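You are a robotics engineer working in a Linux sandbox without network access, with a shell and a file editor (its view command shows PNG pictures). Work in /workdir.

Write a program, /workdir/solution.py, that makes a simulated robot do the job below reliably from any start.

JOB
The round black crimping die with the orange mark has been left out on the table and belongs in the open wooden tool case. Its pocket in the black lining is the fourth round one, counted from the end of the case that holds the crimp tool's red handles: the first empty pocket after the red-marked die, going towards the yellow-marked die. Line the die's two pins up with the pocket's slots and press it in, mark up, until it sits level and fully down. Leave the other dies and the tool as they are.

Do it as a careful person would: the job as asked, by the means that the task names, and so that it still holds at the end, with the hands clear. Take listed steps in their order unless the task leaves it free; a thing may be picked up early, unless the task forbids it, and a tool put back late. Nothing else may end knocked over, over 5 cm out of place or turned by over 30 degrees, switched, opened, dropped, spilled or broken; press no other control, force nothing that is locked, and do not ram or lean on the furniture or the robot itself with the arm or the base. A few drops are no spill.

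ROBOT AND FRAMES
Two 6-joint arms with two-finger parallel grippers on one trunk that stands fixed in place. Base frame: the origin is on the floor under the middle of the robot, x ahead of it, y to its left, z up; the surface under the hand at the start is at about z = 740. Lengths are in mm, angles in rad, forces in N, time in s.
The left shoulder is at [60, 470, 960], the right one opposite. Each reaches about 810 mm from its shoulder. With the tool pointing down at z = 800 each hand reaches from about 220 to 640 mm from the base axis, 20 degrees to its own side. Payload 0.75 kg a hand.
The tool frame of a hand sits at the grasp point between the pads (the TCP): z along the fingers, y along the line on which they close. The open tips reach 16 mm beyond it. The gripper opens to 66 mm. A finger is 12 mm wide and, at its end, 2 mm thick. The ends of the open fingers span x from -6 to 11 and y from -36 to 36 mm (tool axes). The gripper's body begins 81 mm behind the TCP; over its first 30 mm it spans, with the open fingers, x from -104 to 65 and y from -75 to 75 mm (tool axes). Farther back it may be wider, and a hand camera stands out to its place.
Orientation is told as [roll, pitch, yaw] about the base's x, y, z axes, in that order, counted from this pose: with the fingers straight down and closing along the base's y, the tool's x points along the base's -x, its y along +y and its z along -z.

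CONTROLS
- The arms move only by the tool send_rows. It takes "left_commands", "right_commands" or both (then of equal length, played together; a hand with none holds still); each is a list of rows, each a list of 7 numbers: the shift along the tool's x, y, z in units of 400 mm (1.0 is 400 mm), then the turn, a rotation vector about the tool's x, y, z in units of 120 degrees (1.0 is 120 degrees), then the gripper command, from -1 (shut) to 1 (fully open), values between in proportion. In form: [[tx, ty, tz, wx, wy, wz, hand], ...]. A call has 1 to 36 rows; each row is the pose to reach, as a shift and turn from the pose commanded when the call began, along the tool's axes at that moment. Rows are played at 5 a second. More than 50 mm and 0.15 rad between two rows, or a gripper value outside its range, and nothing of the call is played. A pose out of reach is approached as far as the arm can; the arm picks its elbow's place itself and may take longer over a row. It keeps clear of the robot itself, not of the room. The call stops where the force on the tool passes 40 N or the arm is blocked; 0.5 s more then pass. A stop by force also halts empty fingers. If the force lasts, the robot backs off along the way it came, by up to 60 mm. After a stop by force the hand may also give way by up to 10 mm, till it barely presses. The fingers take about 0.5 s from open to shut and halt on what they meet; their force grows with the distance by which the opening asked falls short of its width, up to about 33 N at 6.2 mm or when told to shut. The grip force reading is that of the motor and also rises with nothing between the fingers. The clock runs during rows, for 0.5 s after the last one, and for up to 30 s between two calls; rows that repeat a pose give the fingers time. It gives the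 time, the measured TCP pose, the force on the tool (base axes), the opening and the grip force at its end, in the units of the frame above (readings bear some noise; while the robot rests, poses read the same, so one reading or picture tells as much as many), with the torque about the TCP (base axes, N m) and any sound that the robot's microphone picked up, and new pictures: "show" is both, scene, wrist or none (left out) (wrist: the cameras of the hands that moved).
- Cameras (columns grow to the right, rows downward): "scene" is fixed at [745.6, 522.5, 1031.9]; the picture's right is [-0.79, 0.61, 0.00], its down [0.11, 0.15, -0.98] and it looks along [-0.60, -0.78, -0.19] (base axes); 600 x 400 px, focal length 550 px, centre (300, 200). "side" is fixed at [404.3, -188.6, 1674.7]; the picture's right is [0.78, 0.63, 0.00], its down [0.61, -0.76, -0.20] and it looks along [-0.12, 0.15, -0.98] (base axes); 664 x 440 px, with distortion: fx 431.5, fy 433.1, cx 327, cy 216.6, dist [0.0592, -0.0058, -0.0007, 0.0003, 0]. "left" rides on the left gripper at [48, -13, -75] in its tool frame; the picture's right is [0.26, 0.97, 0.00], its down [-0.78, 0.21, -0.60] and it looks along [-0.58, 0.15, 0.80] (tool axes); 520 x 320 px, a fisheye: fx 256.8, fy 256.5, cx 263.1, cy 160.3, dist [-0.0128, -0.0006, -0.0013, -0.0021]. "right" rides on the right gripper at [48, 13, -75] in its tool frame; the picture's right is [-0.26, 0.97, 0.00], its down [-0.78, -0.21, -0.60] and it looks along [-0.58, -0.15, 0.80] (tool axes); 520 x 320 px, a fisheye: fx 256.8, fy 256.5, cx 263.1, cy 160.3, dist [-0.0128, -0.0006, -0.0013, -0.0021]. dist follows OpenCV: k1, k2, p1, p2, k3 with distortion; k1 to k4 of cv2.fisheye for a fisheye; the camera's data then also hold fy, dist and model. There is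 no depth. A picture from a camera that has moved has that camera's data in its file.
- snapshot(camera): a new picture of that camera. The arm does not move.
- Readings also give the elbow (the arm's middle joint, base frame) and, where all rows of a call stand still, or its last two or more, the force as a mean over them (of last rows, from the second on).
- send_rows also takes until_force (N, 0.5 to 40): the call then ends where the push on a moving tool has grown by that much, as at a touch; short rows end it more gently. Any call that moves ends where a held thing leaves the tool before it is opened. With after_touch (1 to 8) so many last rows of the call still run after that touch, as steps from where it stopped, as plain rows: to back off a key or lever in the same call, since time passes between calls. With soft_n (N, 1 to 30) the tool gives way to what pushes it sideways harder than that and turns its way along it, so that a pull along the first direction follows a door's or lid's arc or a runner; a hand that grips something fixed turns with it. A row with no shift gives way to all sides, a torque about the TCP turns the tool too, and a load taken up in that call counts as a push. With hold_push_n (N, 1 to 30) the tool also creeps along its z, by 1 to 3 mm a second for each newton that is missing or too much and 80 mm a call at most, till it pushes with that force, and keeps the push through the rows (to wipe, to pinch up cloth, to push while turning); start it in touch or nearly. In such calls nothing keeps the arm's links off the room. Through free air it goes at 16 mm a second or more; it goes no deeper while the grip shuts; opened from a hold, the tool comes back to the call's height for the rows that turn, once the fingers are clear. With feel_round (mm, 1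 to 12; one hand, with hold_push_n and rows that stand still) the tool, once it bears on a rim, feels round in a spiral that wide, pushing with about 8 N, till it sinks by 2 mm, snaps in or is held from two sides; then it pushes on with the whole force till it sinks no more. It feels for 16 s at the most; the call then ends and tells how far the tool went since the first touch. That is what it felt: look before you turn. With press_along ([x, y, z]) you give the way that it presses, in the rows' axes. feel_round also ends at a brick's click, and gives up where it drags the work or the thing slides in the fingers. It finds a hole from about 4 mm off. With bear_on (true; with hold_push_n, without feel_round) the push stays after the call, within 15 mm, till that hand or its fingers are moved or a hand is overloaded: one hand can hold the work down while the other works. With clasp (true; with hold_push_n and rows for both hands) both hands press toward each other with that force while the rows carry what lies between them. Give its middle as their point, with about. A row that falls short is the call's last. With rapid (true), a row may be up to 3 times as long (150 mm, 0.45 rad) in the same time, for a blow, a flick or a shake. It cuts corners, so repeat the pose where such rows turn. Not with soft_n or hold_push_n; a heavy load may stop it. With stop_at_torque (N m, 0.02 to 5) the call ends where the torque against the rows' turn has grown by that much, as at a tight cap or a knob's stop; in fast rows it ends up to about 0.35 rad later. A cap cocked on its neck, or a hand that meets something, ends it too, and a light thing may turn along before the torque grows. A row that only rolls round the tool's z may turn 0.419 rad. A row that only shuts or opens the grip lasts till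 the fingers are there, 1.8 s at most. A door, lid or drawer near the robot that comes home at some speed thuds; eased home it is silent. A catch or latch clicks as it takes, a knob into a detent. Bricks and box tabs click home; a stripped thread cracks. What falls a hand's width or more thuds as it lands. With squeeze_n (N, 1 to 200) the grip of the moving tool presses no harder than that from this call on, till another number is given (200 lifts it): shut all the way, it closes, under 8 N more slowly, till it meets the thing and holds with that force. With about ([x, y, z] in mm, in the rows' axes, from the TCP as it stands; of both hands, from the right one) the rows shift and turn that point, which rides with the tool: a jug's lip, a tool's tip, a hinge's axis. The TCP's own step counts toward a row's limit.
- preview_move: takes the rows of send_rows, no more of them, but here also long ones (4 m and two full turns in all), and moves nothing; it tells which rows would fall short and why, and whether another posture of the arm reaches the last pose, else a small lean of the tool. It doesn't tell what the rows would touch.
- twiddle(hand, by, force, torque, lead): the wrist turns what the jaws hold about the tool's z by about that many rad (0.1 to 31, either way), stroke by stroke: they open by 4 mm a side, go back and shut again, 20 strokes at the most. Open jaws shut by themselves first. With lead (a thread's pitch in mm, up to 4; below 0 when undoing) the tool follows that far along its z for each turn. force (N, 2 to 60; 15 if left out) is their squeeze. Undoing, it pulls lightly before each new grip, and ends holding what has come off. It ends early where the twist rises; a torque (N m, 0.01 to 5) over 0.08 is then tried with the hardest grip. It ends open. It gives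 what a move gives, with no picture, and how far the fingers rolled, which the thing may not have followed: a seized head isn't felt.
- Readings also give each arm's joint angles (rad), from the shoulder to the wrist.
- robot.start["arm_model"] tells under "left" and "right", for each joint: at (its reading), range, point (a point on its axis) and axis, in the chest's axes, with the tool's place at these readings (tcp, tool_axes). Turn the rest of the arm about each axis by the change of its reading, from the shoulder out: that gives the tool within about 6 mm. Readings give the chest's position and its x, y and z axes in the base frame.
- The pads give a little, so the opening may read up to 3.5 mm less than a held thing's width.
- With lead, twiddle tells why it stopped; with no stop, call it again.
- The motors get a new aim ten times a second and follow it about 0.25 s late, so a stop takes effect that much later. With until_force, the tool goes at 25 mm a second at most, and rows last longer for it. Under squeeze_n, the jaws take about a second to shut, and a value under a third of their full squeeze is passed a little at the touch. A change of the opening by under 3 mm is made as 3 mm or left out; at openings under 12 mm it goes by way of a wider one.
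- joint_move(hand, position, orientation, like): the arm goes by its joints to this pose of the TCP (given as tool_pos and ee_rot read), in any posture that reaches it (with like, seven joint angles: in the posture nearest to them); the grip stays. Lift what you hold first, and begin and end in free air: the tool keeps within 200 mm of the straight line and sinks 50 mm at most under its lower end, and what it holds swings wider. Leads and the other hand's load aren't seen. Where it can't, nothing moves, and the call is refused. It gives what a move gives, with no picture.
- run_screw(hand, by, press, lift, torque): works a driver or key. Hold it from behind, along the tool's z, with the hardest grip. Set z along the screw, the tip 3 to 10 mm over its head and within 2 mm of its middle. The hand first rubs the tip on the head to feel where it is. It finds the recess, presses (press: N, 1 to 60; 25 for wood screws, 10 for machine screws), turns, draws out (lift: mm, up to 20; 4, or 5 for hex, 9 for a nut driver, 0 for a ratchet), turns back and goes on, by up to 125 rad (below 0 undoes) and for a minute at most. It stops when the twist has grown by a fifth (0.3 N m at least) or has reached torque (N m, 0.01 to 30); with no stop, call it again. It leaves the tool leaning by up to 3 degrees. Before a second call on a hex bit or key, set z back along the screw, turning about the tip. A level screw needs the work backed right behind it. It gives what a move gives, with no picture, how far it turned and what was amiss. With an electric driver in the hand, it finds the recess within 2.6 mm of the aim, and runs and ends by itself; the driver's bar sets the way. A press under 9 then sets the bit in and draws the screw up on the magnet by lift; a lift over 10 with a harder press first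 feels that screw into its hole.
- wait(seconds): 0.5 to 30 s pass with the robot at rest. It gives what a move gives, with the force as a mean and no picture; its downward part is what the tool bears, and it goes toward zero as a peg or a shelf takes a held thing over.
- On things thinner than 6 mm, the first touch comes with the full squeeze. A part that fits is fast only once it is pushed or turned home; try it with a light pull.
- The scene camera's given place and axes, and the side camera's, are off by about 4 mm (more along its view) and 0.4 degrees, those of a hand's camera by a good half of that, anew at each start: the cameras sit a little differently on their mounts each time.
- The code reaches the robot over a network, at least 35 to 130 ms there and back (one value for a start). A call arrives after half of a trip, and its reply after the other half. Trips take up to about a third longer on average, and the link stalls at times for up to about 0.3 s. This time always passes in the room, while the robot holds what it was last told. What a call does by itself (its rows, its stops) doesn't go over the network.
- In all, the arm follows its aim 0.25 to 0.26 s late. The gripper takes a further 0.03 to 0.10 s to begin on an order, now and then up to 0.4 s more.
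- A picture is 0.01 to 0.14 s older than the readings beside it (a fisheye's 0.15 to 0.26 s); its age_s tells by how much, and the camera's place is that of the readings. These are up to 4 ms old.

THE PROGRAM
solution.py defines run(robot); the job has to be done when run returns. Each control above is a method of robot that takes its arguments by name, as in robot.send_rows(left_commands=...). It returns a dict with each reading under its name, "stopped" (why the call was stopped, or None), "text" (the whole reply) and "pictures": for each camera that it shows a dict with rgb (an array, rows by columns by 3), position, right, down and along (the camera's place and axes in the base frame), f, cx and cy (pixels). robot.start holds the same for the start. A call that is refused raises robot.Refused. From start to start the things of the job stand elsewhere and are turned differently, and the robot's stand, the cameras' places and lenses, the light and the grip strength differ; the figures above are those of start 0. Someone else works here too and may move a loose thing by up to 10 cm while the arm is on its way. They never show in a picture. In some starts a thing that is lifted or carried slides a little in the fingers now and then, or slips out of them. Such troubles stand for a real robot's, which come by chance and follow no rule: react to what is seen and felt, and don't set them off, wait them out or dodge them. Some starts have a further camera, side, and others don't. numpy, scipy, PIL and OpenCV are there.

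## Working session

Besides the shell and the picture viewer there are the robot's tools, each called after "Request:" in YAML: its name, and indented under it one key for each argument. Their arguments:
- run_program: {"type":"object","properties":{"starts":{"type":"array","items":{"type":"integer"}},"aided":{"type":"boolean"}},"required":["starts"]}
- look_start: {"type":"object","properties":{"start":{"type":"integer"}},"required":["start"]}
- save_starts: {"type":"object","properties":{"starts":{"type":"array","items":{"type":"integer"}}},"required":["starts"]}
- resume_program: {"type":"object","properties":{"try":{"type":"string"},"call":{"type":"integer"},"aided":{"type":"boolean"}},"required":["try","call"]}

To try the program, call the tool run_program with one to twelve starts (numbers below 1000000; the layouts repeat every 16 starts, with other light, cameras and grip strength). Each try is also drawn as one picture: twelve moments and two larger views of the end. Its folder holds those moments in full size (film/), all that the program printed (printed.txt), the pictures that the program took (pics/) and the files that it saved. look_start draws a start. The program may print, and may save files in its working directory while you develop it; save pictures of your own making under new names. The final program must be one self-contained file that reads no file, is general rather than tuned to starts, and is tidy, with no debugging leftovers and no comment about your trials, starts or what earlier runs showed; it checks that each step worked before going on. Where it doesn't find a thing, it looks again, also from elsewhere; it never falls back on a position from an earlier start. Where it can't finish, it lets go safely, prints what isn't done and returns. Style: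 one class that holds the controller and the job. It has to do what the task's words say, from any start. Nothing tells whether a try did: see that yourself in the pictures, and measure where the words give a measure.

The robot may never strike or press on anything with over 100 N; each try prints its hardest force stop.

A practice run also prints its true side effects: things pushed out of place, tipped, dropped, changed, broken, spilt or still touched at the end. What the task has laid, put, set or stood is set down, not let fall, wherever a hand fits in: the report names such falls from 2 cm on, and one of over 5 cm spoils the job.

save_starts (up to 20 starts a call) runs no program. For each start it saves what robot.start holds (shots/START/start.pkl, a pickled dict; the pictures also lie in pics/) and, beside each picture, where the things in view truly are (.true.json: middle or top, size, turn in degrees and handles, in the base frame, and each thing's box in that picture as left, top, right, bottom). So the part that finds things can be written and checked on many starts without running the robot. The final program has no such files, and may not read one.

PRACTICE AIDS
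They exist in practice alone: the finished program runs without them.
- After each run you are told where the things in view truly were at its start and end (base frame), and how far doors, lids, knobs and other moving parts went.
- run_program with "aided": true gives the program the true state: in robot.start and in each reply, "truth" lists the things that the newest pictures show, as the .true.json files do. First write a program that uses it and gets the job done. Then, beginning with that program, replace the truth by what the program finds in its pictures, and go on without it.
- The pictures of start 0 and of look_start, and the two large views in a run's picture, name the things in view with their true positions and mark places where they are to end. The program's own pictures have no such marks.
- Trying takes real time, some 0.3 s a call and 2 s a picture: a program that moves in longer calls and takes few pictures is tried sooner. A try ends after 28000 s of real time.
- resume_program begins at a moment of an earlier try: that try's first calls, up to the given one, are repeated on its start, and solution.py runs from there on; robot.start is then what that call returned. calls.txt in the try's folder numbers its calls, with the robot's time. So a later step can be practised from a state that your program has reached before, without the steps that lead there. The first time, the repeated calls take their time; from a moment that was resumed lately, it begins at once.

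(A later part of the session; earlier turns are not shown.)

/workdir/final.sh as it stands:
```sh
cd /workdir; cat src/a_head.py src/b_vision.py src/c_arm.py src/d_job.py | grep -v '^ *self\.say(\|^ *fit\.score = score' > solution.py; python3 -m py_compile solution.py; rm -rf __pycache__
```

```bash
cd /workdir && bash final.sh; r=$(ls -d runs/*_start2014 | tail -1); echo $r; grep -v "TRUE\|  top\|held die" $r/debug.txt | sed 's/ rpy \[[^]]*\]//; s/ err .*tip/ tip/' | cut -c1-120 | head -70
```

```text
runs/027_start2014
6 case left [487.6  75.5 762. ] share 0.87 n 503 score 0.91 tip [ -9.9 -40.4 186.7]
10 mount [ 47.4 -12.6 -74.8] [ 46.6  14.3 -74.9] {'right', 'left'}
12 case right [489.7  78.6 762. ] share 0.78 n 264 score 0.87 tip [  21.7 -113.3   63.7]
16 found [ 529.4 -264.7  733.7] 0.9171225 0.824
16 DIE [  41.9 -343.   -22. ]
16 PLAN right side 0 lean 21.0 yaws [-60.9 104.3] [ 29.  -75.    3.3]
19 die ('[ 528.5 -263.7  740. ]', 'share 0.77 n 122 score 0.92', 'err', array([-1.8,  0.3]), 2.0, 'tip', array([-10.3,  
21 die None
Starting the step again: the die is not seen where it was.
28 found [ 501.9 -204.8  736.3] 0.90660447 0.8130081300813008
28 DIE [  14.  -283.3  -22. ]
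28 PLAN right side 270 lean 15.0 yaws [-136.4   28.7] [ 29.  -55.    3.3]
31 die ('[ 496.6 -201.2  740. ]', 'share 0.65 n 110 score 0.91', 'err', array([-0.8,  1.6]), 2.8, 'tip', array([ 7. ,  9
34 die ('[ 497.1 -201.3  740. ]', 'share 0.62 n 127 score 0.88', 'err', array([-0. ,  2.4]), 1.9, 'tip', array([-0.1,  0
36 die ('[ 500.5 -199.5  740. ]', 'share 0.50 n 109 score 0.85', 'err', array([-2.9,  3.6]), -1.3, 'tip', array([-0.6, -
38 die ('[ 500.4 -199.3  740. ]', 'share 0.47 n 105 score 0.86', 'err', array([-3.5,  4.2]), -3.0, 'tip', array([-0.8, -
39 opening 53.1
39 held [ 3.7  1.6 18.8]
47 case right [489.2  78.3 762. ] share 0.77 n 345 score 0.80 tip [ 32.1 -56.2  29.5]
49 case right [489.4  78.7 762. ] share 0.75 n 278 score 0.82 tip [ 25.4 -58.2  16.6]
51 case right [489.3  78.7 762. ] share 0.74 n 214 score 0.79 tip [ 25.6 -58.6   7.9]
60 case left [488.7  76.3 762. ] share 0.83 n 300 score 0.92 tip [ 30.3 -59.9  55.9]
62 case left [488.5  76.4 762. ] share 0.85 n 313 score 0.90 tip [ 28.5 -82.5  41.3]
64 case left [489.4  76.5 762. ] share 0.83 n 322 score 0.90 tip [ 26.9 -21.   41.6]
64 DIE [ 28.1 -56.    0. ]
64 PLAN left side None lean 20.0 yaws [-60.1  -0. ] [0. 0. 0.]
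68 case left [489.   76.4 762. ] share 0.87 n 213 score 0.90 tip [ 25.  -48.1  65.7]
70 case left [488.8  76.7 762. ] share 0.85 n 181 score 0.87 tip [ 29.7 -56.5  22.3]
73 case left [489.3  76.3 762. ] share 0.77 n 161 score 0.84 tip [ 27.7 -55.8   6.6]
74 opening 28.7
74 held [ 3.8 -0.  21.2]
79 case left [489.9  76.5 762. ] share 0.81 n 262 score 0.87 tip [-2.   0.7 17.9]
83 case left [489.8  76.5 762. ] share 0.80 n 234 score 0.84 tip [-1.3 -0.2  8.3]
85 case left [489.9  76.5 762. ] share 0.79 n 216 score 0.82 tip [-1.2 -0.6  3.3]
91 case left [489.5  76.6 762. ] share 0.84 n 331 score 0.93 tip [ 1.7 -0.3 59.1]
93 case left [489.1  77.  762. ] share 0.87 n 326 score 0.91 tip [ -6.3 -22.1  37.8]
95 case left [490.   76.7 762. ] share 0.88 n 269 score 0.91 tip [-6.4 36.2 45.1]
95 DIE [ -1.2  -0.8 -12. ]
99 case left [489.7  76.8 762. ] share 0.83 n 280 score 0.88 tip [ 0.6 -2.5 12.7]
101 case left [489.7  77.1 762. ] share 0.78 n 226 score 0.88 tip [-0.1 -2.1  3.6]
103 pressed [-14.2, 13.8, 17.4] [-12.86, 11.27, 17.46]
104 case left [489.6  77.2 762. ] share 0.75 n 213 score 0.87 tip [ 1.1 -2.2  0.6]
110 case left [489.7  76.5 762. ] share 0.86 n 349 score 0.92 tip [-0.2 -0.5 58.4]
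112 case left [489.3  76.7 762. ] share 0.84 n 343 score 0.91 tip [ -5.8 -24.8  39.5]
114 case left [490.1  76.7 762. ] share 0.87 n 261 score 0.90 tip [-9.1 35.7 38.6]
114 DIE [ -0.8  -1.1 -12.3]
The die sits level and fully down in its pocket.
```

```bash
cd /workdir && md5sum solution.py dev/final_v2.py && wc -l solution.py && ls runs | tail -20
```

```text
6835961b0a30de7bf06ad1baaf271567  solution.py
6835961b0a30de7bf06ad1baaf271567  dev/final_v2.py
1171 solution.py
023_start1017
023_start1018
023_start1019
023_start1020
023_start1021
023_start1022
023_start1023
024_start23
025_start23
026_start2000
026_start2003
026_start2005
026_start2006
026_start2010
026_start2011
026_start2014
026_start2015
026_start2027
026_start2030
027_start2014
```

```bash
cd /workdir && cat solution.py | head -400
```

```text
"""Put the orange-marked crimping die back into its pocket in the tool case.

The joint readings are some degrees off, so each hand steers by its own camera:
models of the fingers, the die and the case are fitted to its pictures. No hand
reaches both the die and the pocket, so the right hand sets the die down on the
flat strip of the lining, and the left hand takes it from there, lowers it into
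the pocket and presses it home.

Lengths are in mm, angles in rad, poses are 4 x 4 matrices.
Die frame: origin under its middle, x along the pins towards the mark, z up.
Case frame: origin in the middle of the die's pocket at the level of the lining,
x towards the hinge, y towards the red handles, z up.
"""
from collections import Counter
from itertools import product
from types import SimpleNamespace

import cv2
import numpy as np
from scipy.spatial.transform import Rotation

TABLE_Z = 740.0
LINING_Z = TABLE_Z + 22.0
TABLE = TABLE_Z - LINING_Z  # in the case frame
POCKET_DEPTH = 11.0
DIE_HEIGHT = 12.0
DIE_WIDTH = 30.0
DIE_FACE = [(13.6, 9.5), (8.0, 15.0), (-8.0, 15.0), (-13.6, 9.5),
            (-13.6, -9.5), (-8.0, -15.0), (8.0, -15.0), (13.6, -9.5)]
DIE_LENGTH = 54.0
PIN_RADIUS, PIN_ENDS = 3.8, (25.4, -28.6)
DIE_MARK = (9.2, 0.0, DIE_HEIGHT + 0.35)
DIE_HOLES = [(5.1, 3.2), (-5.1, 1.9)]

# The row of pockets from the handles' end: middle, and whether it is empty.
POCKETS = [(1.7, 111.4, True), (1.2, 74.7, True), (0.4, 36.6, False), (0.0, 0.0, True),
           (-0.5, -36.9, True), (-1.0, -74.6, False), (-1.6, -113.0, False)]
RED_MARK, YELLOW_MARK = (9.8, 36.6, 0.8), (8.5, -74.6, 0.8)
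LABELS = [(17.35, 43.4, -129.2, -86.3, 0.0), (34.85, 41.0, -79.15, -18.2, 0.0),
          (90.8, 100.1, -153.2, -102.6, 5.0)]
SCREWS = [(83.26, -58.3, 5.0, 4.5), (66.8, -178.9, 5.0, 1.8), (67.1, -161.5, 5.0, 1.8)]

# The flat strip of lining between the pockets and the crimp tool.
STRIP_X, STRIP_YS = 29.0, (-118.0, -110.0, -97.0, -75.0, -55.0)

# The bare table begins beyond the case's end; these are the places from which the die is sought.
CASE_END, HINGE_X = -213.0, 128.0
TABLE_LOOKOUTS = [(90, -360), (50, -290), (40, -440), (150, -320), (0, -360)]
CASE_LOOKOUTS = [(10, -40), (20, -160), (10, 70), (70, -90), (70, 20), (60, -190)]

# One finger in the tool frame, with y counted outwards from its gripping edge.
TIP = np.array([2.4, 0.0, 15.7])
FINGER_EDGES = [((13.4, 13.9, -10.6), (8.4, 3.5, 13.8), 12),
                ((4.6, 0.0, 15.75), (0.3, 0.0, 15.6), 5),
                ((-2.3, 0.3, 12.3), (-16.0, 4.05, -25.0), 14)]
FINGER_SOLIDS = [[(6, 0, 15.8), (-1.2, 0, 15.6), (8, 2.5, 16), (13.7, 14.5, -12), (18, 24, -34), (-30, 8, -62)],
                 [(18, 4, -34), (18, 24, -34), (26, 4, -43), (26, 28, -43), (26, 4, -52), (26, 32, -52),
                  (-40, 12, -62), (10, 60, -62), (-30, 60, -72)]]
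FINGER_POINTS = [(x, y, z) for y, z in ((0, 16), (3, 14), (9, 2), (15, -12)) for x in (z / 2.5 - 8, 12 - z / 4)]
HAND_POINTS = np.array([*product((-30, 26), (-62, 62), [-50]),  # the fingers' roots
                        *product((-34, 0, 34), (-75, -38, 0, 38, 75), (-70, -100)),  # their rail
                        *product((-115, -85, -55, 65), (-28, 28), (-81, -111)),  # camera mounts
                        *product((-45, 45), (-45, 45), (-160, -210))])  # the wrist
MAX_OPENING = 66.0

OTHER = {'left': 'right', 'right': 'left'}
ALL_ROUND = np.radians(np.arange(0, 360, 30))
SQUARE_SIDES = range(0, 360, 90)  # of the die, in degrees
ANY_SIDES = [side for side in range(0, 360, 15) if side % 180 not in (75, 105)]
ROW_UNITS = np.r_[[400.0] * 3, [np.radians(120)] * 3]
ROW_SHIFT, ROW_TURN = 46.0, 0.135  # the longest step between two rows
DOWN = np.diag([-1.0, 1.0, -1.0, 1.0])
SPARE = 28.0  # of the arm's span kept in hand: near full stretch, friction reads as a large force
DEAD_BAND = np.array([0.002, 0.022, 0.004, 0.001, 0.003, 0.001])  # of each joint, either way
SAG_GAIN = np.array([0.4, 0.8, 0.5, 0.4, 0.4, 0.4])

BLACK, GREY, WHITE = (35, 35, 35), (55, 55, 55), (205, 205, 205)
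WOOD, RED, BLUE = (180, 130, 75), (165, 40, 45), (50, 110, 200)
YELLOW, ORANGE = (180, 175, 50), (200, 110, 35)


def pose(position=(0, 0, 0), turn=(0, 0, 0)):
    """The pose with this position and rotation vector."""
    matrix = np.eye(4)
    matrix[:3, :3] = Rotation.from_rotvec(turn).as_matrix()
    matrix[:3, 3] = position
    return matrix


def flat(x, y, z, yaw=0.0):
    return pose((x, y, z), (0, 0, yaw))


def raised(matrix, height):
    return pose((0, 0, height)) @ matrix


def grasp(yaw, lean, height):
    """The tool's pose in the die frame, fingertips at this height, leaning to its camera's side."""
    return flat(0, 0, height, yaw) @ pose(turn=(0, -lean, 0)) @ DOWN @ pose(-TIP)


def inverse(matrix):
    return np.linalg.inv(matrix)


def carry(matrix, points):
    return np.asarray(points, float) @ matrix[:3, :3].T + matrix[:3, 3]


def nudged(matrix, step, pivot=None):
    """The pose shifted by step[:3] and turned by step[3:] about pivot (default: itself)."""
    pivot = matrix[:3, 3] if pivot is None else pivot
    return pose(pivot + step[:3], step[3:]) @ pose(-pivot) @ matrix


def between(start, end):
    """The step that nudges start into end."""
    turn = Rotation.from_matrix(end[:3, :3] @ start[:3, :3].T).as_rotvec()
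    return np.r_[end[:3, 3] - start[:3, 3], turn]


def heading(matrix):
    return np.arctan2(matrix[1, 0], matrix[0, 0])


def tilt(matrix):
    return np.arccos(np.clip(matrix[2, 2], -1, 1))


def spread(shift, height, lean, yaw):
    """Uncertainty of a pose: shift and height in mm, lean and yaw in degrees."""
    return np.r_[shift, shift, height, np.radians([lean, lean, yaw])]


def turned(matrix, yaw):
    return matrix @ flat(0, 0, 0, yaw)


def grip_width(grip):
    """The die's width between the fingers: across its flats or over the ends of its pins."""
    return DIE_WIDTH if abs(grip[1, 1]) > 0.3 else DIE_LENGTH


def squared_up(held, grip):
    """The die's pose in the tool frame, once the pads have centred it and turned it square to them."""
    middle = carry(held, (np.mean(PIN_ENDS), 0, DIE_HEIGHT / 2))
    return nudged(held, np.r_[0, -middle[1], 0, np.cross(held[:3, :3] @ grip[:3, 1], (0, 1, 0))], middle)


def clearance(die):
    """The height of the die's lowest point."""
    return carry(die, np.vstack(DIE_SOLIDS))[:, 2].min()


def approach_width(grip):
    return DIE_WIDTH + 16 if abs(grip[1, 1]) > 0.9 else MAX_OPENING


def fits_hold(opening, grip):
    return -5 < opening - grip_width(grip) < 3


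def is_clear(tool, margin):
    """Whether the hand's body, at this pose in the case frame, keeps off table, case, lid and test set."""
    x, y, z = carry(tool, HAND_POINTS).T
    ground = np.where((x > -53 - margin) & (y > CASE_END - margin), 8 + np.maximum(x - HINGE_X, 0), TABLE)
    ground = np.where((x > 228 - margin) & (y < -487 + margin), 220, ground)
    return bool(np.all(z > ground + margin))


def clears_wall(tool, opening):
    """Whether the fingers, at this pose in the case frame, keep off the case's wooden walls."""
    x, y, z = carry(tool, finger(FINGER_POINTS, 1, opening) + finger(FINGER_POINTS, -1, opening)).T
    within = np.minimum.reduce([x + 48, 127 - x, y + 213, 147 - y])
    return not np.any((-4 < within) & (within < 10) & (z < 9))


def finger(points, side, opening):
    """Points of a finger in the tool frame."""
    return [(x, side * (y + opening / 2), z) for x, y, z in points]


def route(die, spot):
    """The die's poses on its way to the spot (case frame): low, and off the other pockets."""
    start, end = die[:2, 3], spot[:2, 3]
    if start[1] > CASE_END:
        if end[1] > CASE_END:
            bend = [flat(STRIP_X, -8, 14, heading(die))] if spot is GOAL and start[1] < -20 else []
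            return [raised(die, 14 - min(die[2, 3], 0))] + bend + [raised(spot, 14)]
        gate = flat(start[0], -275, 0, heading(die))
        return [raised(die, 22 - die[2, 3]), raised(gate, 22), raised(gate, TABLE + 18), raised(spot, 18)]
    lifted = pose((0, min(-265 - start[1], 0), 18)) @ die
    if end[1] > CASE_END:
        gate = flat(end[0], -275, 0, heading(spot))
        return [lifted, raised(gate, TABLE + 18), raised(gate, 22), raised(spot, 22)]
    return [lifted, raised(spot, 18)]


def project(view, points):
    """Pixels of these points in a fisheye view."""
    local = (points - view.camera[:3, 3].astype(points.dtype)) @ view.camera[:3, :3].astype(points.dtype)
    radius = np.hypot(local[..., 0], local[..., 1]) + 1e-9
    angle = np.arctan2(radius, local[..., 2])
    squared = np.minimum(angle, 1.5) ** 2
    k1, k2, k3, k4 = view.dist
    bent = angle * (1 + squared * (k1 + squared * (k2 + squared * (k3 + squared * k4))))
    return local[..., :2] * (bent / radius)[..., None] * view.focal + view.centre


def sample(image, pixels, smooth=cv2.INTER_LINEAR):
    """The image's values at a 2-D array of pixels; zero outside it."""
    return cv2.remap(image, pixels.astype(np.float32), None, smooth)


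def tones(rgb):
    """Brightness and two colour differences, with the dark tones lifted."""
    red, green, blue = np.moveaxis(np.sqrt(np.asarray(rgb, np.float32)), -1, 0)
    return np.stack([(red + green + blue) / 3, 1.5 * (red - green), 1.5 * (green - blue)], -1)


def patches(areas):
    """Sample points and their tones for areas (x0, x1, y0, y1, z, nx, ny, colour)."""
    points, colours = [], []
    for x0, x1, y0, y1, z, nx, ny, colour in areas:
        grid = list(product(np.linspace(x0, x1, nx), np.linspace(y0, y1, ny), [z]))
        points += grid
        colours += [colour] * len(grid)
    return np.array(points, np.float32), tones(colours)


def edge(start, end, count, channel=0):
    """Rows of point, direction and image channel; seen from above, brighter to the right."""
    start, end = np.array(start, float), np.array(end, float)
    direction = (end - start) / np.linalg.norm(end - start)
    return np.c_[np.linspace(start, end, count), np.tile(direction, (count, 1)), np.full(count, channel)]


def loop(corners, z, pitch, margin):
    """Edges round a polygon: brighter inside if its corners run clockwise."""
    rows = []
    for start, end in zip(corners, np.roll(corners, -1, axis=0)):
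        start, end = np.r_[start, z], np.r_[end, z]
        length = np.linalg.norm(end - start)
        inset = (end - start) / length * min(margin, 0.45 * length)
        rows.append(edge(start + inset, end - inset, int(max(length - 2 * margin, 0) / pitch) + 1))
    return np.vstack(rows)


def bright_box(x0, x1, y0, y1, z, pitch):
    return loop([(x0, y0), (x0, y1), (x1, y1), (x1, y0)], z, pitch, 1.3)


def arc(x, y, z, radius, angles):
    """Edge points on a circle that is brighter inside."""
    return np.array([(x + radius * np.cos(a), y + radius * np.sin(a), z, np.sin(a), -np.cos(a), 0, 0)
                     for a in angles])


def mark_edges(x, y, z):
    return bright_box(x - 2.27, x + 2.27, y - 4.95, y + 4.95, z, 0.9)


def case_edges():
    rows = [bright_box(*label, 2.5) for label in LABELS]
    rows += [arc(*screw, np.arange(0, 2 * np.pi, 1.8 / screw[3])) for screw in SCREWS]
    rows += [mark_edges(*RED_MARK), mark_edges(*YELLOW_MARK),
             edge((44.4, 5, 0), (44.4, -75, 0), 14), edge((44.65, -135, 0), (44.65, -185, 0), 10),
             arc(2.3, -113.75, 1.1, 8.0, np.linspace(1.6, 4.7, 12)),
             edge((10.5, -107, 1), (10.5, -120, 1), 6), edge((118, -190, 8.4), (118, 120, 8.4), 40)]
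    for x, y, empty in POCKETS:
        half = [(31.15, 5.55), (15.25, 5.55), (15.25, 16.35),
                (-15.25, 16.35), (-15.25, 5.55), (-28.2, 5.55)]
        rim = loop(half + [(a, -b) for a, b in half[::-1]], -0.6, 2.2, 2.4)
        keep = (rim[:, 0] < (32 if -80 < y < 10 else 16)) & (empty | (np.abs(rim[:, 0]) > 28))
        rows.append(rim[keep] + [x, y, 0, 0, 0, 0, 0])
    return np.vstack(rows)


def case_walls(eye):
    """Those edges of the wooden walls that stand out when seen from eye."""
    rows = []
    if eye[0] < -40:
        rows.append(edge((-38.9, 130, 6.9), (-38.9, -190, 6.9), 54))
    if eye[0] < -52:
        rows.append(edge((-47.4, -120, -22), (-47.4, 60, -22), 20, 1))
    if eye[1] > -200:
        rows.append(edge((110, -212.4, 6.9), (-35, -212.4, 6.9), 20, 1))
    if eye[1] < 135:
        rows.append(edge((-35, 147.6, 6.9), (110, 147.6, 6.9), 20, 1))
    return rows


def die_top_edges():
    holes = [arc(0, y, DIE_HEIGHT, radius, np.arange(0, 2 * np.pi, 1 / radius)) * [1, 1, 1, -1, -1, 1, 1]
             for y, radius in DIE_HOLES]
    return np.vstack(holes + [mark_edges(*DIE_MARK)])


def die_solids():
    """The corners of the die's body and of its two pins."""
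    ring = [(PIN_RADIUS * np.cos(a), DIE_HEIGHT / 2 + PIN_RADIUS * np.sin(a))
            for a in np.arange(16) * np.pi / 8]
    body = [(x, y, z) for x, y in DIE_FACE for z in (0, DIE_HEIGHT)]
    pins = [[(x, y, z) for x in (np.copysign(12.5, end), end) for y, z in ring] for end in PIN_ENDS]
    return [np.array(corners, float) for corners in [body] + pins]


# The long pin goes into the long slot, so the mark ends up on the side away from the hinge.
GOAL = flat(0, 0, 0, np.pi)
CASE_GRID = np.array([(x, y, 7 if not (-38 < x < 112 and -203 < y < 138) else 3 if x > 50 else 0)
                      for x, y in product(range(-44, 126, 5), range(-210, 146, 5))], np.float32)
CASE_EDGES, DIE_TOP_EDGES, DIE_SOLIDS = case_edges(), die_top_edges(), die_solids()
CASE_PATCHES = patches([
    (-43, -43, -205, 140, 7, 1, 30, WOOD), (-30, 110, -208, -208, 7, 8, 1, WOOD),
    (-30, 110, 143, 143, 7, 8, 1, WOOD), (-31, -5, -192, 126, 0, 3, 24, BLACK),
    (8, 26, -60, 18, 0, 2, 7, BLACK), (8, 22, 56, 126, 0, 2, 6, BLACK),
    (50, 50, -190, 0, 0, 1, 16, BLACK), (72, 108, -90, -5, 4, 3, 6, GREY),
    (21, 40, -125, -90, 0, 3, 5, WHITE), (38, 38, -76, -39, 0, 1, 7, WHITE),
    (37, 39, -31, -22, 0, 2, 4, BLUE), (52, 52, 20, 60, 4, 1, 5, RED),
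    (45, 45, 70, 112, 4, 1, 5, RED), (103, 103, 28, 115, 4, 1, 9, RED),
    (9, 10.6, 34, 39, 1, 2, 4, RED), (7.7, 9.3, -77, -72, 1, 2, 4, YELLOW),
    (126, 126, -190, 125, 8, 1, 14, WHITE)])
DIE_AREAS = [(8, 10, -3, 3, 12, 2, 4, ORANGE), (-10, 2, -10, 10, 12, 4, 5, GREY),
             (8, 8, -10, 10, 12, 1, 2, GREY), (19, 24, 0, 0, 7, 3, 1, GREY),
             (-24, -19, 0, 0, 7, 3, 1, GREY)]
DIE_PATCHES = patches(DIE_AREAS + [(-1, 1, 4, 6, 12, 2, 2, (12, 12, 12))])
DIE_ON_TABLE_PATCHES = patches(DIE_AREAS + [
    (-16, 16, -23, 23, 6, 5, 2, WHITE), (-24, 24, -13, 13, 6, 2, 2, WHITE),
    (-35, 35, -10, 10, 6, 2, 3, WHITE)])


class DieJob:
    """The robot's controller and the job. A step that does not work raises RuntimeError."""

    def __init__(self, robot):
        self.robot = robot
        self.reading = robot.start
        self.troubles = (RuntimeError, robot.Refused, np.linalg.LinAlgError, cv2.error)
        self.random = np.random.default_rng(0)
        self.arms, self.mount, self.calibrated = {}, {}, set()
        self.case = {}  # the case's pose as each hand sees it
        self.case_known = False
        self.case_colours = CASE_PATCHES
        self.die = None  # where the die was last known to lie, in the case frame
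        self.held = {}  # the die's pose in the tool frame of the hand that holds it
        self.taken_at = None
        self.failures = Counter()  # by hand and side of the grip
        self.presses = 0
        self.seated = False
        for hand in OTHER:
            self.arms[hand] = self.make_arm(robot.start['arm_model'][hand], robot.start['chest position'])
            picture = robot.start['pictures'][hand]
            camera = pose(picture['position'])
            camera[:3, :3] = Rotation.from_matrix(
                np.transpose([picture['right'], picture['down'], picture['along']])).as_matrix()
            self.mount[hand] = inverse(self.read_pose(hand)) @ camera

    # ---- seeing

    def make_view(self, hand, picture):
        """A picture with its lens, its camera's pose as read and the pixels that can be used."""
        rgb = np.asarray(picture['rgb'], np.float32)
        tool = self.tool(hand)
        view = SimpleNamespace(
            hand=hand, rgb=rgb, tool=tool, camera=tool @ self.mount[hand], opening=self.opening(hand),
            channels=[rgb.mean(2), rgb[..., 0] - rgb[..., 2]],
            focal=np.float32([picture['f'], picture['fy']]),
            centre=np.float32([picture['cx'], picture['cy']]), dist=[float(k) for k in picture['dist']])
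        view.free = np.zeros(rgb.shape[:2], np.uint8)
        cv2.circle(view.free, tuple(int(c) for c in view.centre), int(0.98 * picture['f']), 1, -1)
        view.free[:3] = view.free[-3:] = view.free[:, :3] = view.free[:, -3:] = 0
        fingers = [finger(corners, side, view.opening) for corners in FINGER_SOLIDS for side in (1, -1)]
        return self.without(view, tool, fingers, 3 if hand in self.calibrated else 10)

    @staticmethod
    def without(view, placed, solids, margin=3):
        """The view with these convex solids masked out."""
        free = view.free.copy()
        for corners in solids:
            hull = cv2.convexHull(project(view, carry(placed, corners)).astype(np.int32))
            cv2.fillPoly(free, [hull], 0)
            cv2.polylines(free, [hull], True, 0, 2 * margin)
        return SimpleNamespace(**{**vars(view), 'free': free})

    @staticmethod
    def in_sight(view, points):
        return sample(view.free, project(view, points)[None], cv2.INTER_NEAREST)[0] > 0

    @staticmethod
    def likeness(view, model, guess, steps, pivot, blur):
        """How well the model's colours match the view, for each step away from the guess."""
        points, wanted = model
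        image = np.dstack([tones(cv2.GaussianBlur(view.rgb, (0, 0), blur)), view.free]).astype(np.float32)
        arms = (carry(guess, points) - pivot).astype(np.float32)
        scores = []
        for part in np.array_split(steps, len(steps) // 2000 + 1):
            turns = Rotation.from_rotvec(part[:, 3:]).as_matrix().astype(np.float32)
            placed = arms @ turns.transpose(0, 2, 1) + (pivot + part[:, None, :3]).astype(np.float32)
            seen = sample(image, project(view, placed))
```

```bash
cd /workdir && sed -n 400,800p solution.py
```

```text
            seen = sample(image, project(view, placed))
            weight = (seen[..., 3] > 0.99).astype(np.float32)
            count = weight.sum(1) + 1e-3
            seen = seen[..., :3] * weight[..., None]
            seen_sum, wanted_sum = seen.sum(1), weight @ wanted
            both = np.einsum('ijk,jk->i', seen, wanted) - (seen_sum * wanted_sum).sum(1) / count
            seen_power = np.einsum('ijk,ijk->i', seen, seen) - (seen_sum ** 2).sum(1) / count
            wanted_power = weight @ (wanted ** 2).sum(1) - (wanted_sum ** 2).sum(1) / count
            match = both / np.sqrt((seen_power + count + 20) * (wanted_power + 20))
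            scores.append(match * (count / len(points)) ** 0.2)
        return np.concatenate(scores)

    def search(self, views, model, guess, sigma, pivot=None, draws=1500):
        """The pose near the guess whose colours match best, and its score."""
        pivot = guess[:3, 3] if pivot is None else pivot
        steps = self.random.normal(size=(draws, 6)) * sigma
        for blur in (3.0, 2.5, 2.0, 1.5, 1.2, 1.0, 1.0):
            scores = np.mean([self.likeness(view, model, guess, steps, pivot, blur) for view in views], 0)
            scores -= 0.003 * ((steps / sigma) ** 2).sum(1)
            best = steps[np.argsort(-scores)[:30]]
            scatter = np.cov(best.T) * 0.7 + np.diag((0.04 * sigma) ** 2)
            steps = best[self.random.integers(0, 20, 500)]
            steps = np.vstack([best, steps + self.random.multivariate_normal(np.zeros(6), scatter, 500)])
        return nudged(guess, best[0], pivot), scores.max()

    def sweep(self, view, model, middle, reach, pitch, yaws, blur):
        """The best few level poses on a grid round the middle, well apart from one another."""
        offsets = np.arange(-reach, reach + 1, pitch)
        places = np.array(list(product(offsets, offsets, [0.0])))
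        places = places[self.in_sight(view, places + middle)]
        steps = np.array([(*place, 0, 0, yaw) for place in places for yaw in yaws]).reshape(-1, 6)
        if not len(steps):
            return []
        scores = self.likeness(view, model, pose(middle), steps, middle, blur)
        found = []
        while len(found) < 4 and scores.max() > 0.25:
            best = steps[scores.argmax()]
            found.append(pose(middle + best[:3], best[3:]))
            scores[np.linalg.norm(steps[:, :2] - best[:2], axis=1) < 30] = 0
        return found

    @staticmethod
    def measure_edges(view, placed, edges, reach):
        """For each model edge point in view: the nearest clear edge across it, and its weight."""
        points = carry(placed, edges[:, :3])
        pixels = project(view, points)
        along = project(view, points + 0.1 * edges[:, 3:6] @ placed[:3, :3].T) - pixels
        along /= np.linalg.norm(along, axis=1, keepdims=True) + 1e-9
        across = along[:, ::-1] * [-1, 1]
        offsets = np.arange(-reach - 1, reach + 1.01, 0.25)
        line = pixels[:, None] + across[:, None] * offsets[:, None]
        profile = np.zeros(line.shape[:2])
        for number, channel in enumerate(view.channels):
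            values = sum(sample(channel, line + along[:, None] * side, cv2.INTER_CUBIC) for side in (-1, 0, 1))
            profile += values / 3 * (edges[:, 6:] == number)
        slope = profile[:, 4:] - profile[:, :-4]
        offsets = offsets[2:-2]
        peak = (slope * (1 - 0.4 * (offsets / (reach + 0.5)) ** 2))[:, 2:-2].argmax(1) + 2
        before, top, after = (slope[np.arange(len(edges)), peak + k] for k in (-2, 0, 2))
        shift = 0.25 * (before - after) / np.minimum(before - 2 * top + after, -1e-6)
        found = pixels + across * (offsets[peak] + np.clip(shift, -0.5, 0.5))[:, None]
        weight = np.clip(top / 12, 0, 1) * (top > 1.5) * (top >= np.maximum(before, after))
        free = sample(view.free, pixels[None], cv2.INTER_NEAREST)[0] > 0
        return edges[free, :3], found[free], across[free], weight[free]

    def refine(self, views, outline, guess, sigma, reaches, pivot=None):
        """Fit a model's edges to the views; gives the pose, the share that fits and the errors."""
        pivot = guess[:3, 3] if pivot is None else pivot
        prior = np.diag(1 / np.r_[sigma, 0.25] ** 2)
        state = np.zeros(7)
        for reach in reaches:
            placed = nudged(guess, state[:6], pivot)
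            measured = [self.measure_edges(view, placed, outline(view, placed), reach) for view in views]
            weight = np.concatenate([m[3] for m in measured])

            def misses(values):
                moved = nudged(guess, values[:6], pivot)
                gaps = [((project(view, carry(moved, points)) - found) * across).sum(1)
                        for view, (points, found, across, _) in zip(views, measured)]
                # Bright areas bleed into dark ones, so all edges share a small offset.
                return np.concatenate(gaps) - 0.25 - values[6]

            slopes = np.stack([(misses(state + step) - misses(state)) / 1e-4 for step in np.eye(7) * 1e-4], 1)
            for _ in range(4):
                miss = misses(state)
                trust = weight / (1 + (miss / (0.25 * reach)) ** 2) / 0.5 ** 2
                normal = slopes.T @ (slopes * trust[:, None]) + prior
                state -= np.linalg.solve(normal, slopes.T @ (trust * miss) + prior @ state)
        fits = (np.abs(misses(state)) < 0.8) & (weight > 0)
        return SimpleNamespace(pose=nudged(guess, state[:6], pivot), count=fits.sum(),
                               share=fits.sum() / max(len(fits), 1),
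                               error=np.sqrt(np.diag(np.linalg.inv(normal)))[:6])

    def calibrate(self, view):
        """Correct the place of a hand's camera by where its own open fingers appear."""
        edges = np.vstack([edge(*finger(ends, side, view.opening)[::side], count)
                           for side in (1, -1) for *ends, count in FINGER_EDGES])
        mount = self.mount[view.hand]
        own = SimpleNamespace(**{**vars(view), 'camera': mount, 'free': np.ones_like(view.free)})
        shifts = np.array(list(product(np.arange(-7, 7.1, 0.5), np.arange(-7, 7.1, 0.5), range(-7, 8))))
        pixels = project(own, edges[:, :3] + shifts[:, None])
        along = project(own, edges[:, :3] + edges[:, 3:6]) - project(own, edges[:, :3])
        across = 2 * along[:, ::-1] * [-1, 1] / np.linalg.norm(along, axis=1, keepdims=True)
        image = np.log(cv2.GaussianBlur(view.channels[0], (0, 0), 1) + 15)
        contrast = np.clip(sample(image, pixels + across) - sample(image, pixels - across), -0.2, 0.6)
        fit = self.refine([own], lambda *_: edges, pose(shifts[contrast.mean(1).argmax()]),
                          spread(2, 2, 0.1, 0.1), (3, 2, 2), mount[:3, 3])
        if fit.share < 0.75 or fit.error[:3].max() > 0.7:
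            return False
        self.mount[view.hand] = inverse(fit.pose) @ mount
        self.calibrated.add(view.hand)
        return True

    @staticmethod
    def case_outline(view, placed):
        return np.vstack([CASE_EDGES] + case_walls(carry(inverse(placed), view.camera[:3, 3])))

    @staticmethod
    def die_silhouette(view, placed):
        """The die's outline against a bright ground, with the edges on its top."""
        pixels = [project(view, carry(placed, corners)).astype(np.float32) for corners in DIE_SOLIDS]
        hulls = [cv2.convexHull(p, clockwise=True, returnPoints=False)[:, 0] for p in pixels]
        rows = []
        for number, (corners, hull) in enumerate(zip(DIE_SOLIDS, hulls)):
            others = [pixels[k][hulls[k]] for k in range(len(hulls)) if k != number]
            for a, b in zip(hull, np.roll(hull, -1)):
                count = int(np.linalg.norm(pixels[number][a] - pixels[number][b]) / 2.5) + 1
                side = edge(corners[a], corners[b], 2 * count + 1)[1::2]
                rows += [row for row, at in zip(side, project(view, carry(placed, side[:, :3])))
                         if all(cv2.pointPolygonTest(other, tuple(at), True) < -2 for other in others)]
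        return np.vstack(rows + [DIE_TOP_EDGES])

    def learn_case(self, view):
        """Keep the case's colours, from a view in the case frame, to find it again from close by."""
        points = CASE_GRID[self.in_sight(view, CASE_GRID)]
        colours = sample(cv2.GaussianBlur(view.rgb, (0, 0), 0.8), project(view, points)[None])[0]
        self.case_colours = points, tones(colours)

    def fit_case(self, view, guess, sigma):
        """The case's pose in the view, or None."""
        pivot = np.r_[view.tool[:2, 3], guess[2, 3]]
        pivot = carry(guess, np.clip(carry(inverse(guess), pivot), (0, -150, 0), (60, 80, 0)))
        points, colours = self.case_colours
        shown = self.in_sight(view, carry(guess, points))
        if shown.sum() < 40:
            return None
        best = None
        for width in (1, 1, 2, 3):
            rough, score = self.search([view], (points[shown], colours[shown]), guess, width * sigma, pivot)
            fit = self.refine([view], self.case_outline, rough, spread(5, 8, 4, 3), (6, 4, 3, 2, 1.5), pivot)
            if score > 0.45 and fit.count > 50 and fit.share > (best.share if best else 0.62):
                best = fit
            if best and best.share > 0.72:
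                break
        return best

    @staticmethod
    def hue_at(view, placed, point):
        """Hue in degrees at a point of a model, or None where it is hidden or colourless."""
        pixel = project(view, carry(placed, point))[None, None]
        hue, saturation, _ = cv2.cvtColor(sample(view.rgb, pixel) / 255, cv2.COLOR_RGB2HSV)[0, 0]
        if saturation < 0.25 or not sample(view.free, pixel, cv2.INTER_NEAREST)[0, 0]:
            return None
        return (hue + 180) % 360 - 180

    def is_orange(self, view, die):
        hue = self.hue_at(view, die, DIE_MARK)
        return hue is not None and 14 < hue < 44

    def fit_die_on_table(self, view, guess, sigma):
        """The pose of the die against the bright table, or None."""
        options = [self.search([view], DIE_ON_TABLE_PATCHES, turned(guess, turn), sigma, draws=800)
                   for turn in (0, np.pi)]
        rough, score = max(options, key=lambda option: option[1])
        rough = flat(*rough[:3, 3], heading(rough))
        fit = self.refine([view], self.die_silhouette, rough, np.r_[10, 10, 10, sigma[3:5], 0.2], (5, 3, 2, 1.5))
        return fit if score > 0.55 and fit.share > 0.4 and self.is_orange(view, fit.pose) else None

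    def fit_die_top(self, views, guess, sigma):
        """The pose of the die by its mark and the two holes in its top, or None."""
        rough, score = self.search(views, DIE_PATCHES, guess, sigma, draws=800)
        fit = self.refine(views, lambda *_: DIE_TOP_EDGES, rough, sigma, (4, 3, 2, 1.5))
        good = score > 0.6 and fit.share > 0.6 and fit.count > 15 or fit.share > 0.85 and fit.count > 40
        return fit if good and self.is_orange(views[0], fit.pose) else None

    # ---- moving

    def opening(self, hand):
        return self.reading[hand + '_opening']

    def read_pose(self, hand):
        placed = pose(self.reading[hand + '_tool_pos'])
        placed[:3, :3] = Rotation.from_euler('xyz', self.reading[hand + '_ee_rot']).as_matrix() @ DOWN[:3, :3]
        return placed

    def tool(self, hand):
        """The tool's pose, with its lean and height put right by what its camera saw."""
        return nudged(self.read_pose(hand), self.arms[hand].error)

    def level(self, view, seen, height):
        """Learn the hand's error from a thing that truly lies level at this height; gives its pose."""
        arm = self.arms[view.hand]
        turn = np.cross(seen[:3, 2], (0, 0, 1))
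        step = np.r_[0, 0, 0, turn * np.arcsin(np.linalg.norm(turn)) / (np.linalg.norm(turn) + 1e-12)]
        seen = nudged(seen, step, view.tool[:3, 3])
        step[2] = height - seen[2, 3]
        view.tool = nudged(view.tool, step)
        view.camera = view.tool @ self.mount[view.hand]
        arm.error = between(self.read_pose(view.hand), view.tool)
        return flat(seen[0, 3], seen[1, 3], height, heading(seen))

    @staticmethod
    def make_arm(model, chest):
        used = [0, 1, 3, 4, 5, 6]
        home = pose(np.add(model['tcp'], chest))
        home[:3, :3] = Rotation.from_matrix(np.transpose(model['tool_axes'])).as_matrix()
        axes, points = np.array(model['axis'])[used], np.array(model['point'])[used] + chest
        angles = np.array(model['at'])[used]
        return SimpleNamespace(
            used=used, home=home, at=angles, limits=np.array(model['range'])[used], points=points,
            axes=axes / np.linalg.norm(axes, axis=1, keepdims=True), shoulder=points[1],
            wrist=carry(inverse(home), points[4]),
            span=np.linalg.norm(points[2] - points[1]) + np.linalg.norm(points[4] - points[2]),
            aim=home, sag=np.zeros(6), error=np.zeros(6), grip=MAX_OPENING)

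    @staticmethod
    def forward(arm, angles):
        """The tool's pose at these joint angles, and its Jacobian."""
        turns = Rotation.from_rotvec(arm.axes * (angles - arm.at)[:, None]).as_matrix()
        total, shift, axes, points = np.eye(3), np.zeros(3), [], []
        for turn, axis, point in zip(turns, arm.axes, arm.points):
            axes.append(total @ axis)
            points.append(total @ point + shift)
            shift = shift + total @ (point - turn @ point)
            total = total @ turn
        placed = np.vstack([np.c_[total, shift], [0, 0, 0, 1]]) @ arm.home
        return placed, np.vstack([np.cross(axes, placed[:3, 3] - np.array(points)).T, np.transpose(axes)])

    def solve(self, arm, target, angles):
        """The joint angles near the given ones that bring the tool to the target, or None."""
        scale = np.r_[1, 1, 1, 200, 200, 200]
        for _ in range(60):
            placed, jacobian = self.forward(arm, angles)
            miss, jacobian = between(placed, target) * scale, jacobian * scale[:, None]
            if np.abs(miss).max() < 0.01:
                return angles
            step = np.linalg.solve(jacobian.T @ jacobian + np.eye(6), jacobian.T @ miss)
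            angles = angles + step * min(1, 0.25 / np.abs(step).max())
        return None

    def angles(self, hand):
        arm = self.arms[hand]
        read = np.array(self.reading[hand + '_joint angles'])[arm.used]
        exact = self.solve(arm, self.read_pose(hand), read)
        return read if exact is None else exact

    def stretch(self, hand, target):
        """How far the wrist stays short of the arm's full span with the tool at the target."""
        arm = self.arms[hand]
        return arm.span - np.linalg.norm(carry(nudged(target, -arm.error), arm.wrist) - arm.shoulder)

    def posture(self, hand, target, spare=SPARE):
        """Joint angles for the target, well inside the arm's range, or None."""
        arm = self.arms[hand]
        if self.stretch(hand, target) < spare:
            return None
        target = nudged(target, -arm.error)
        seed = arm.at.copy()
        turn = between(arm.home, flat(0, 0, 0, heading(target @ DOWN)) @ DOWN)[5]
        seed[5] += turn * np.sign(arm.axes[5, 2])
        angles = self.solve(arm, target, seed)
        if angles is None:
            return None
        inside = np.all((angles > arm.limits[:, 0] + 0.06) & (angles < arm.limits[:, 1] - 0.06))
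        return angles if inside and angles[4] > 0.25 and abs(angles[3]) < 1.3 else None

    def leaned(self, hand, target, spare=SPARE):
        """The target, leaned towards the shoulder as far as is needed to reach it."""
        for angle in np.radians(np.arange(0, 50, 2)):
            tried = self.tipped(hand, target, angle)
            if self.stretch(hand, tried) >= spare:
                return tried
        raise RuntimeError('the %s hand cannot reach that far' % hand)

    def tipped(self, hand, target, angle):
        outwards = target[:3, 3] - self.arms[hand].shoulder
        return nudged(target, np.r_[0, 0, 0, outwards[1], -outwards[0], 0] * angle / np.hypot(*outwards[:2]))

    def send(self, hand, poses):
        """Play commanded poses, splitting steps that are too long for a row; gives why it stopped, or None."""
        arm, aims = self.arms[hand], []
        for start, end in zip([arm.aim] + poses, poses):
            step = between(start, end)
            count = int(max(np.linalg.norm(step[:3]) / ROW_SHIFT, np.linalg.norm(step[3:]) / ROW_TURN)) + 1
            aims += [nudged(start, step * share) for share in np.arange(1, count + 1) / count]
        for first in range(0, len(aims), 20):
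            part = aims[first:first + 20]
            steps = [between(np.eye(4), inverse(arm.aim) @ aim) / ROW_UNITS for aim in part]
            rows = [[*map(float, step), 2 * arm.grip / MAX_OPENING - 1] for step in steps]
            self.reading = self.robot.send_rows(**{hand + '_commands': rows})
            arm.aim = part[-1]
            if self.reading['stopped']:
                arm.aim = self.forward(arm, self.angles(hand) + arm.sag)[0]
                return self.reading['stopped']
        return None

    def follow(self, hand, path, free=True):
        """Go through these joint angles, leading each joint by what its friction holds back."""
        arm = self.arms[hand]
        last = self.angles(hand)
        commanded = self.solve(arm, arm.aim, last)
        lead = np.zeros(6) if commanded is None else commanded - last
        aims, sense, origin = [], np.zeros(6), last
        for angles in path:
            moved = np.abs(angles - origin) > 0.001
            sense = np.where(moved, np.sign(angles - origin), sense)
            origin = np.where(moved, angles, origin)
            wanted = np.where(moved, arm.sag + sense * DEAD_BAND, lead)
            if abs(wanted[1] - lead[1]) > 0.5 * DEAD_BAND[1]:
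                aims.append(self.forward(arm, last + wanted)[0])
            lead, last = wanted, angles
            aims.append(self.forward(arm, angles + lead)[0])
        before = self.angles(hand)
        stopped = self.send(hand, aims + aims[-1:])
        if free and not stopped:
            now = self.angles(hand)
            excess = last + lead - now - sense * DEAD_BAND - arm.sag
            ran, stuck = (now - before) * sense > 0.004, excess * sense > 0
            arm.sag += (ran | stuck) * SAG_GAIN * excess
        return stopped

    def line(self, hand, angles, target, pace):
        """Joint angles that take the tool straight to the target at pace mm a row, or None."""
        arm = self.arms[hand]
        start = self.forward(arm, angles)[0]
        step = between(start, nudged(target, -arm.error))
        count = int(max(np.linalg.norm(step[:3]) / pace, np.linalg.norm(step[3:]) / min(0.1, 0.008 * pace))) + 1
        path = []
        for share in np.arange(1, count + 1) / count:
            angles = self.solve(arm, nudged(start, share * step), angles)
            if angles is None:
                return None
            path.append(angles)
        return path

    def move(self, hand, target, pace=25.0, free=True):
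        """Bring the tool to the target on a straight line; gives whether it ran without a stop."""
        path = self.line(hand, self.angles(hand), target, pace)
        if path is None:
            raise RuntimeError('the %s hand cannot reach that pose' % hand)
        stopped = self.follow(hand, path, free)
        self.check_hold(hand)
        if stopped and self.stretch(hand, self.tool(hand)) > 2 * SPARE:
            raise RuntimeError('the %s hand was stopped' % hand)
        return not stopped

    def settle(self, hand, target, pace=25.0, within=3.0, tries=3):
        """Move, and correct until the tool reads within so many mm of the target."""
        for _ in range(tries):
            self.move(hand, target, pace)
            miss = np.linalg.norm(between(self.tool(hand), target)[:3])
            if miss < within:
                return
        if miss > within + 12:
            raise RuntimeError('the %s hand did not get to its place' % hand)

    def travel(self, hand, target, height, pace=25.0):
        """Rise to the height, cross over and come down to the target."""
        here = self.tool(hand)
        if here[2, 3] < height - 8:
            self.settle(hand, self.leaned(hand, raised(here, height - here[2, 3]), 15), pace / 2, 10.0)
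        if target[2, 3] < height - 8:
            self.settle(hand, self.leaned(hand, raised(target, height - target[2, 3])), pace, 10.0)
        self.settle(hand, target, pace, 6.0)

    def park(self, hand):
        place = flat(330, 380 if hand == 'left' else -330, 1020) @ DOWN
        if np.linalg.norm(between(self.tool(hand), place)[:3]) > 40:
            self.travel(hand, place, LINING_Z + 100)

    def set_grip(self, hand, opening):
        arm = self.arms[hand]
        if arm.grip != opening:
            arm.grip = opening
            self.send(hand, [arm.aim] * 4)

    def check_hold(self, hand):
        if hand in self.held and not fits_hold(self.opening(hand), inverse(self.held[hand])):
            raise RuntimeError('the %s hand has lost its hold on the die' % hand)

    def look(self, hand):
        return self.make_view(hand, self.robot.snapshot(camera=hand)['pictures'][hand])

    # ---- finding

    def hover(self, hand, x, y, height, yaw=0.0, lean=0.0):
        """Bring the open hand over this place of the case frame, with the other hand out of the way."""
        target = self.leaned(hand, self.case[hand] @ flat(x, y, 0) @ grasp(yaw, lean, height))
        self.park(OTHER[hand])
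        self.travel(hand, target, LINING_Z + min(height + TIP[2], 80))
        self.set_grip(hand, MAX_OPENING)
```

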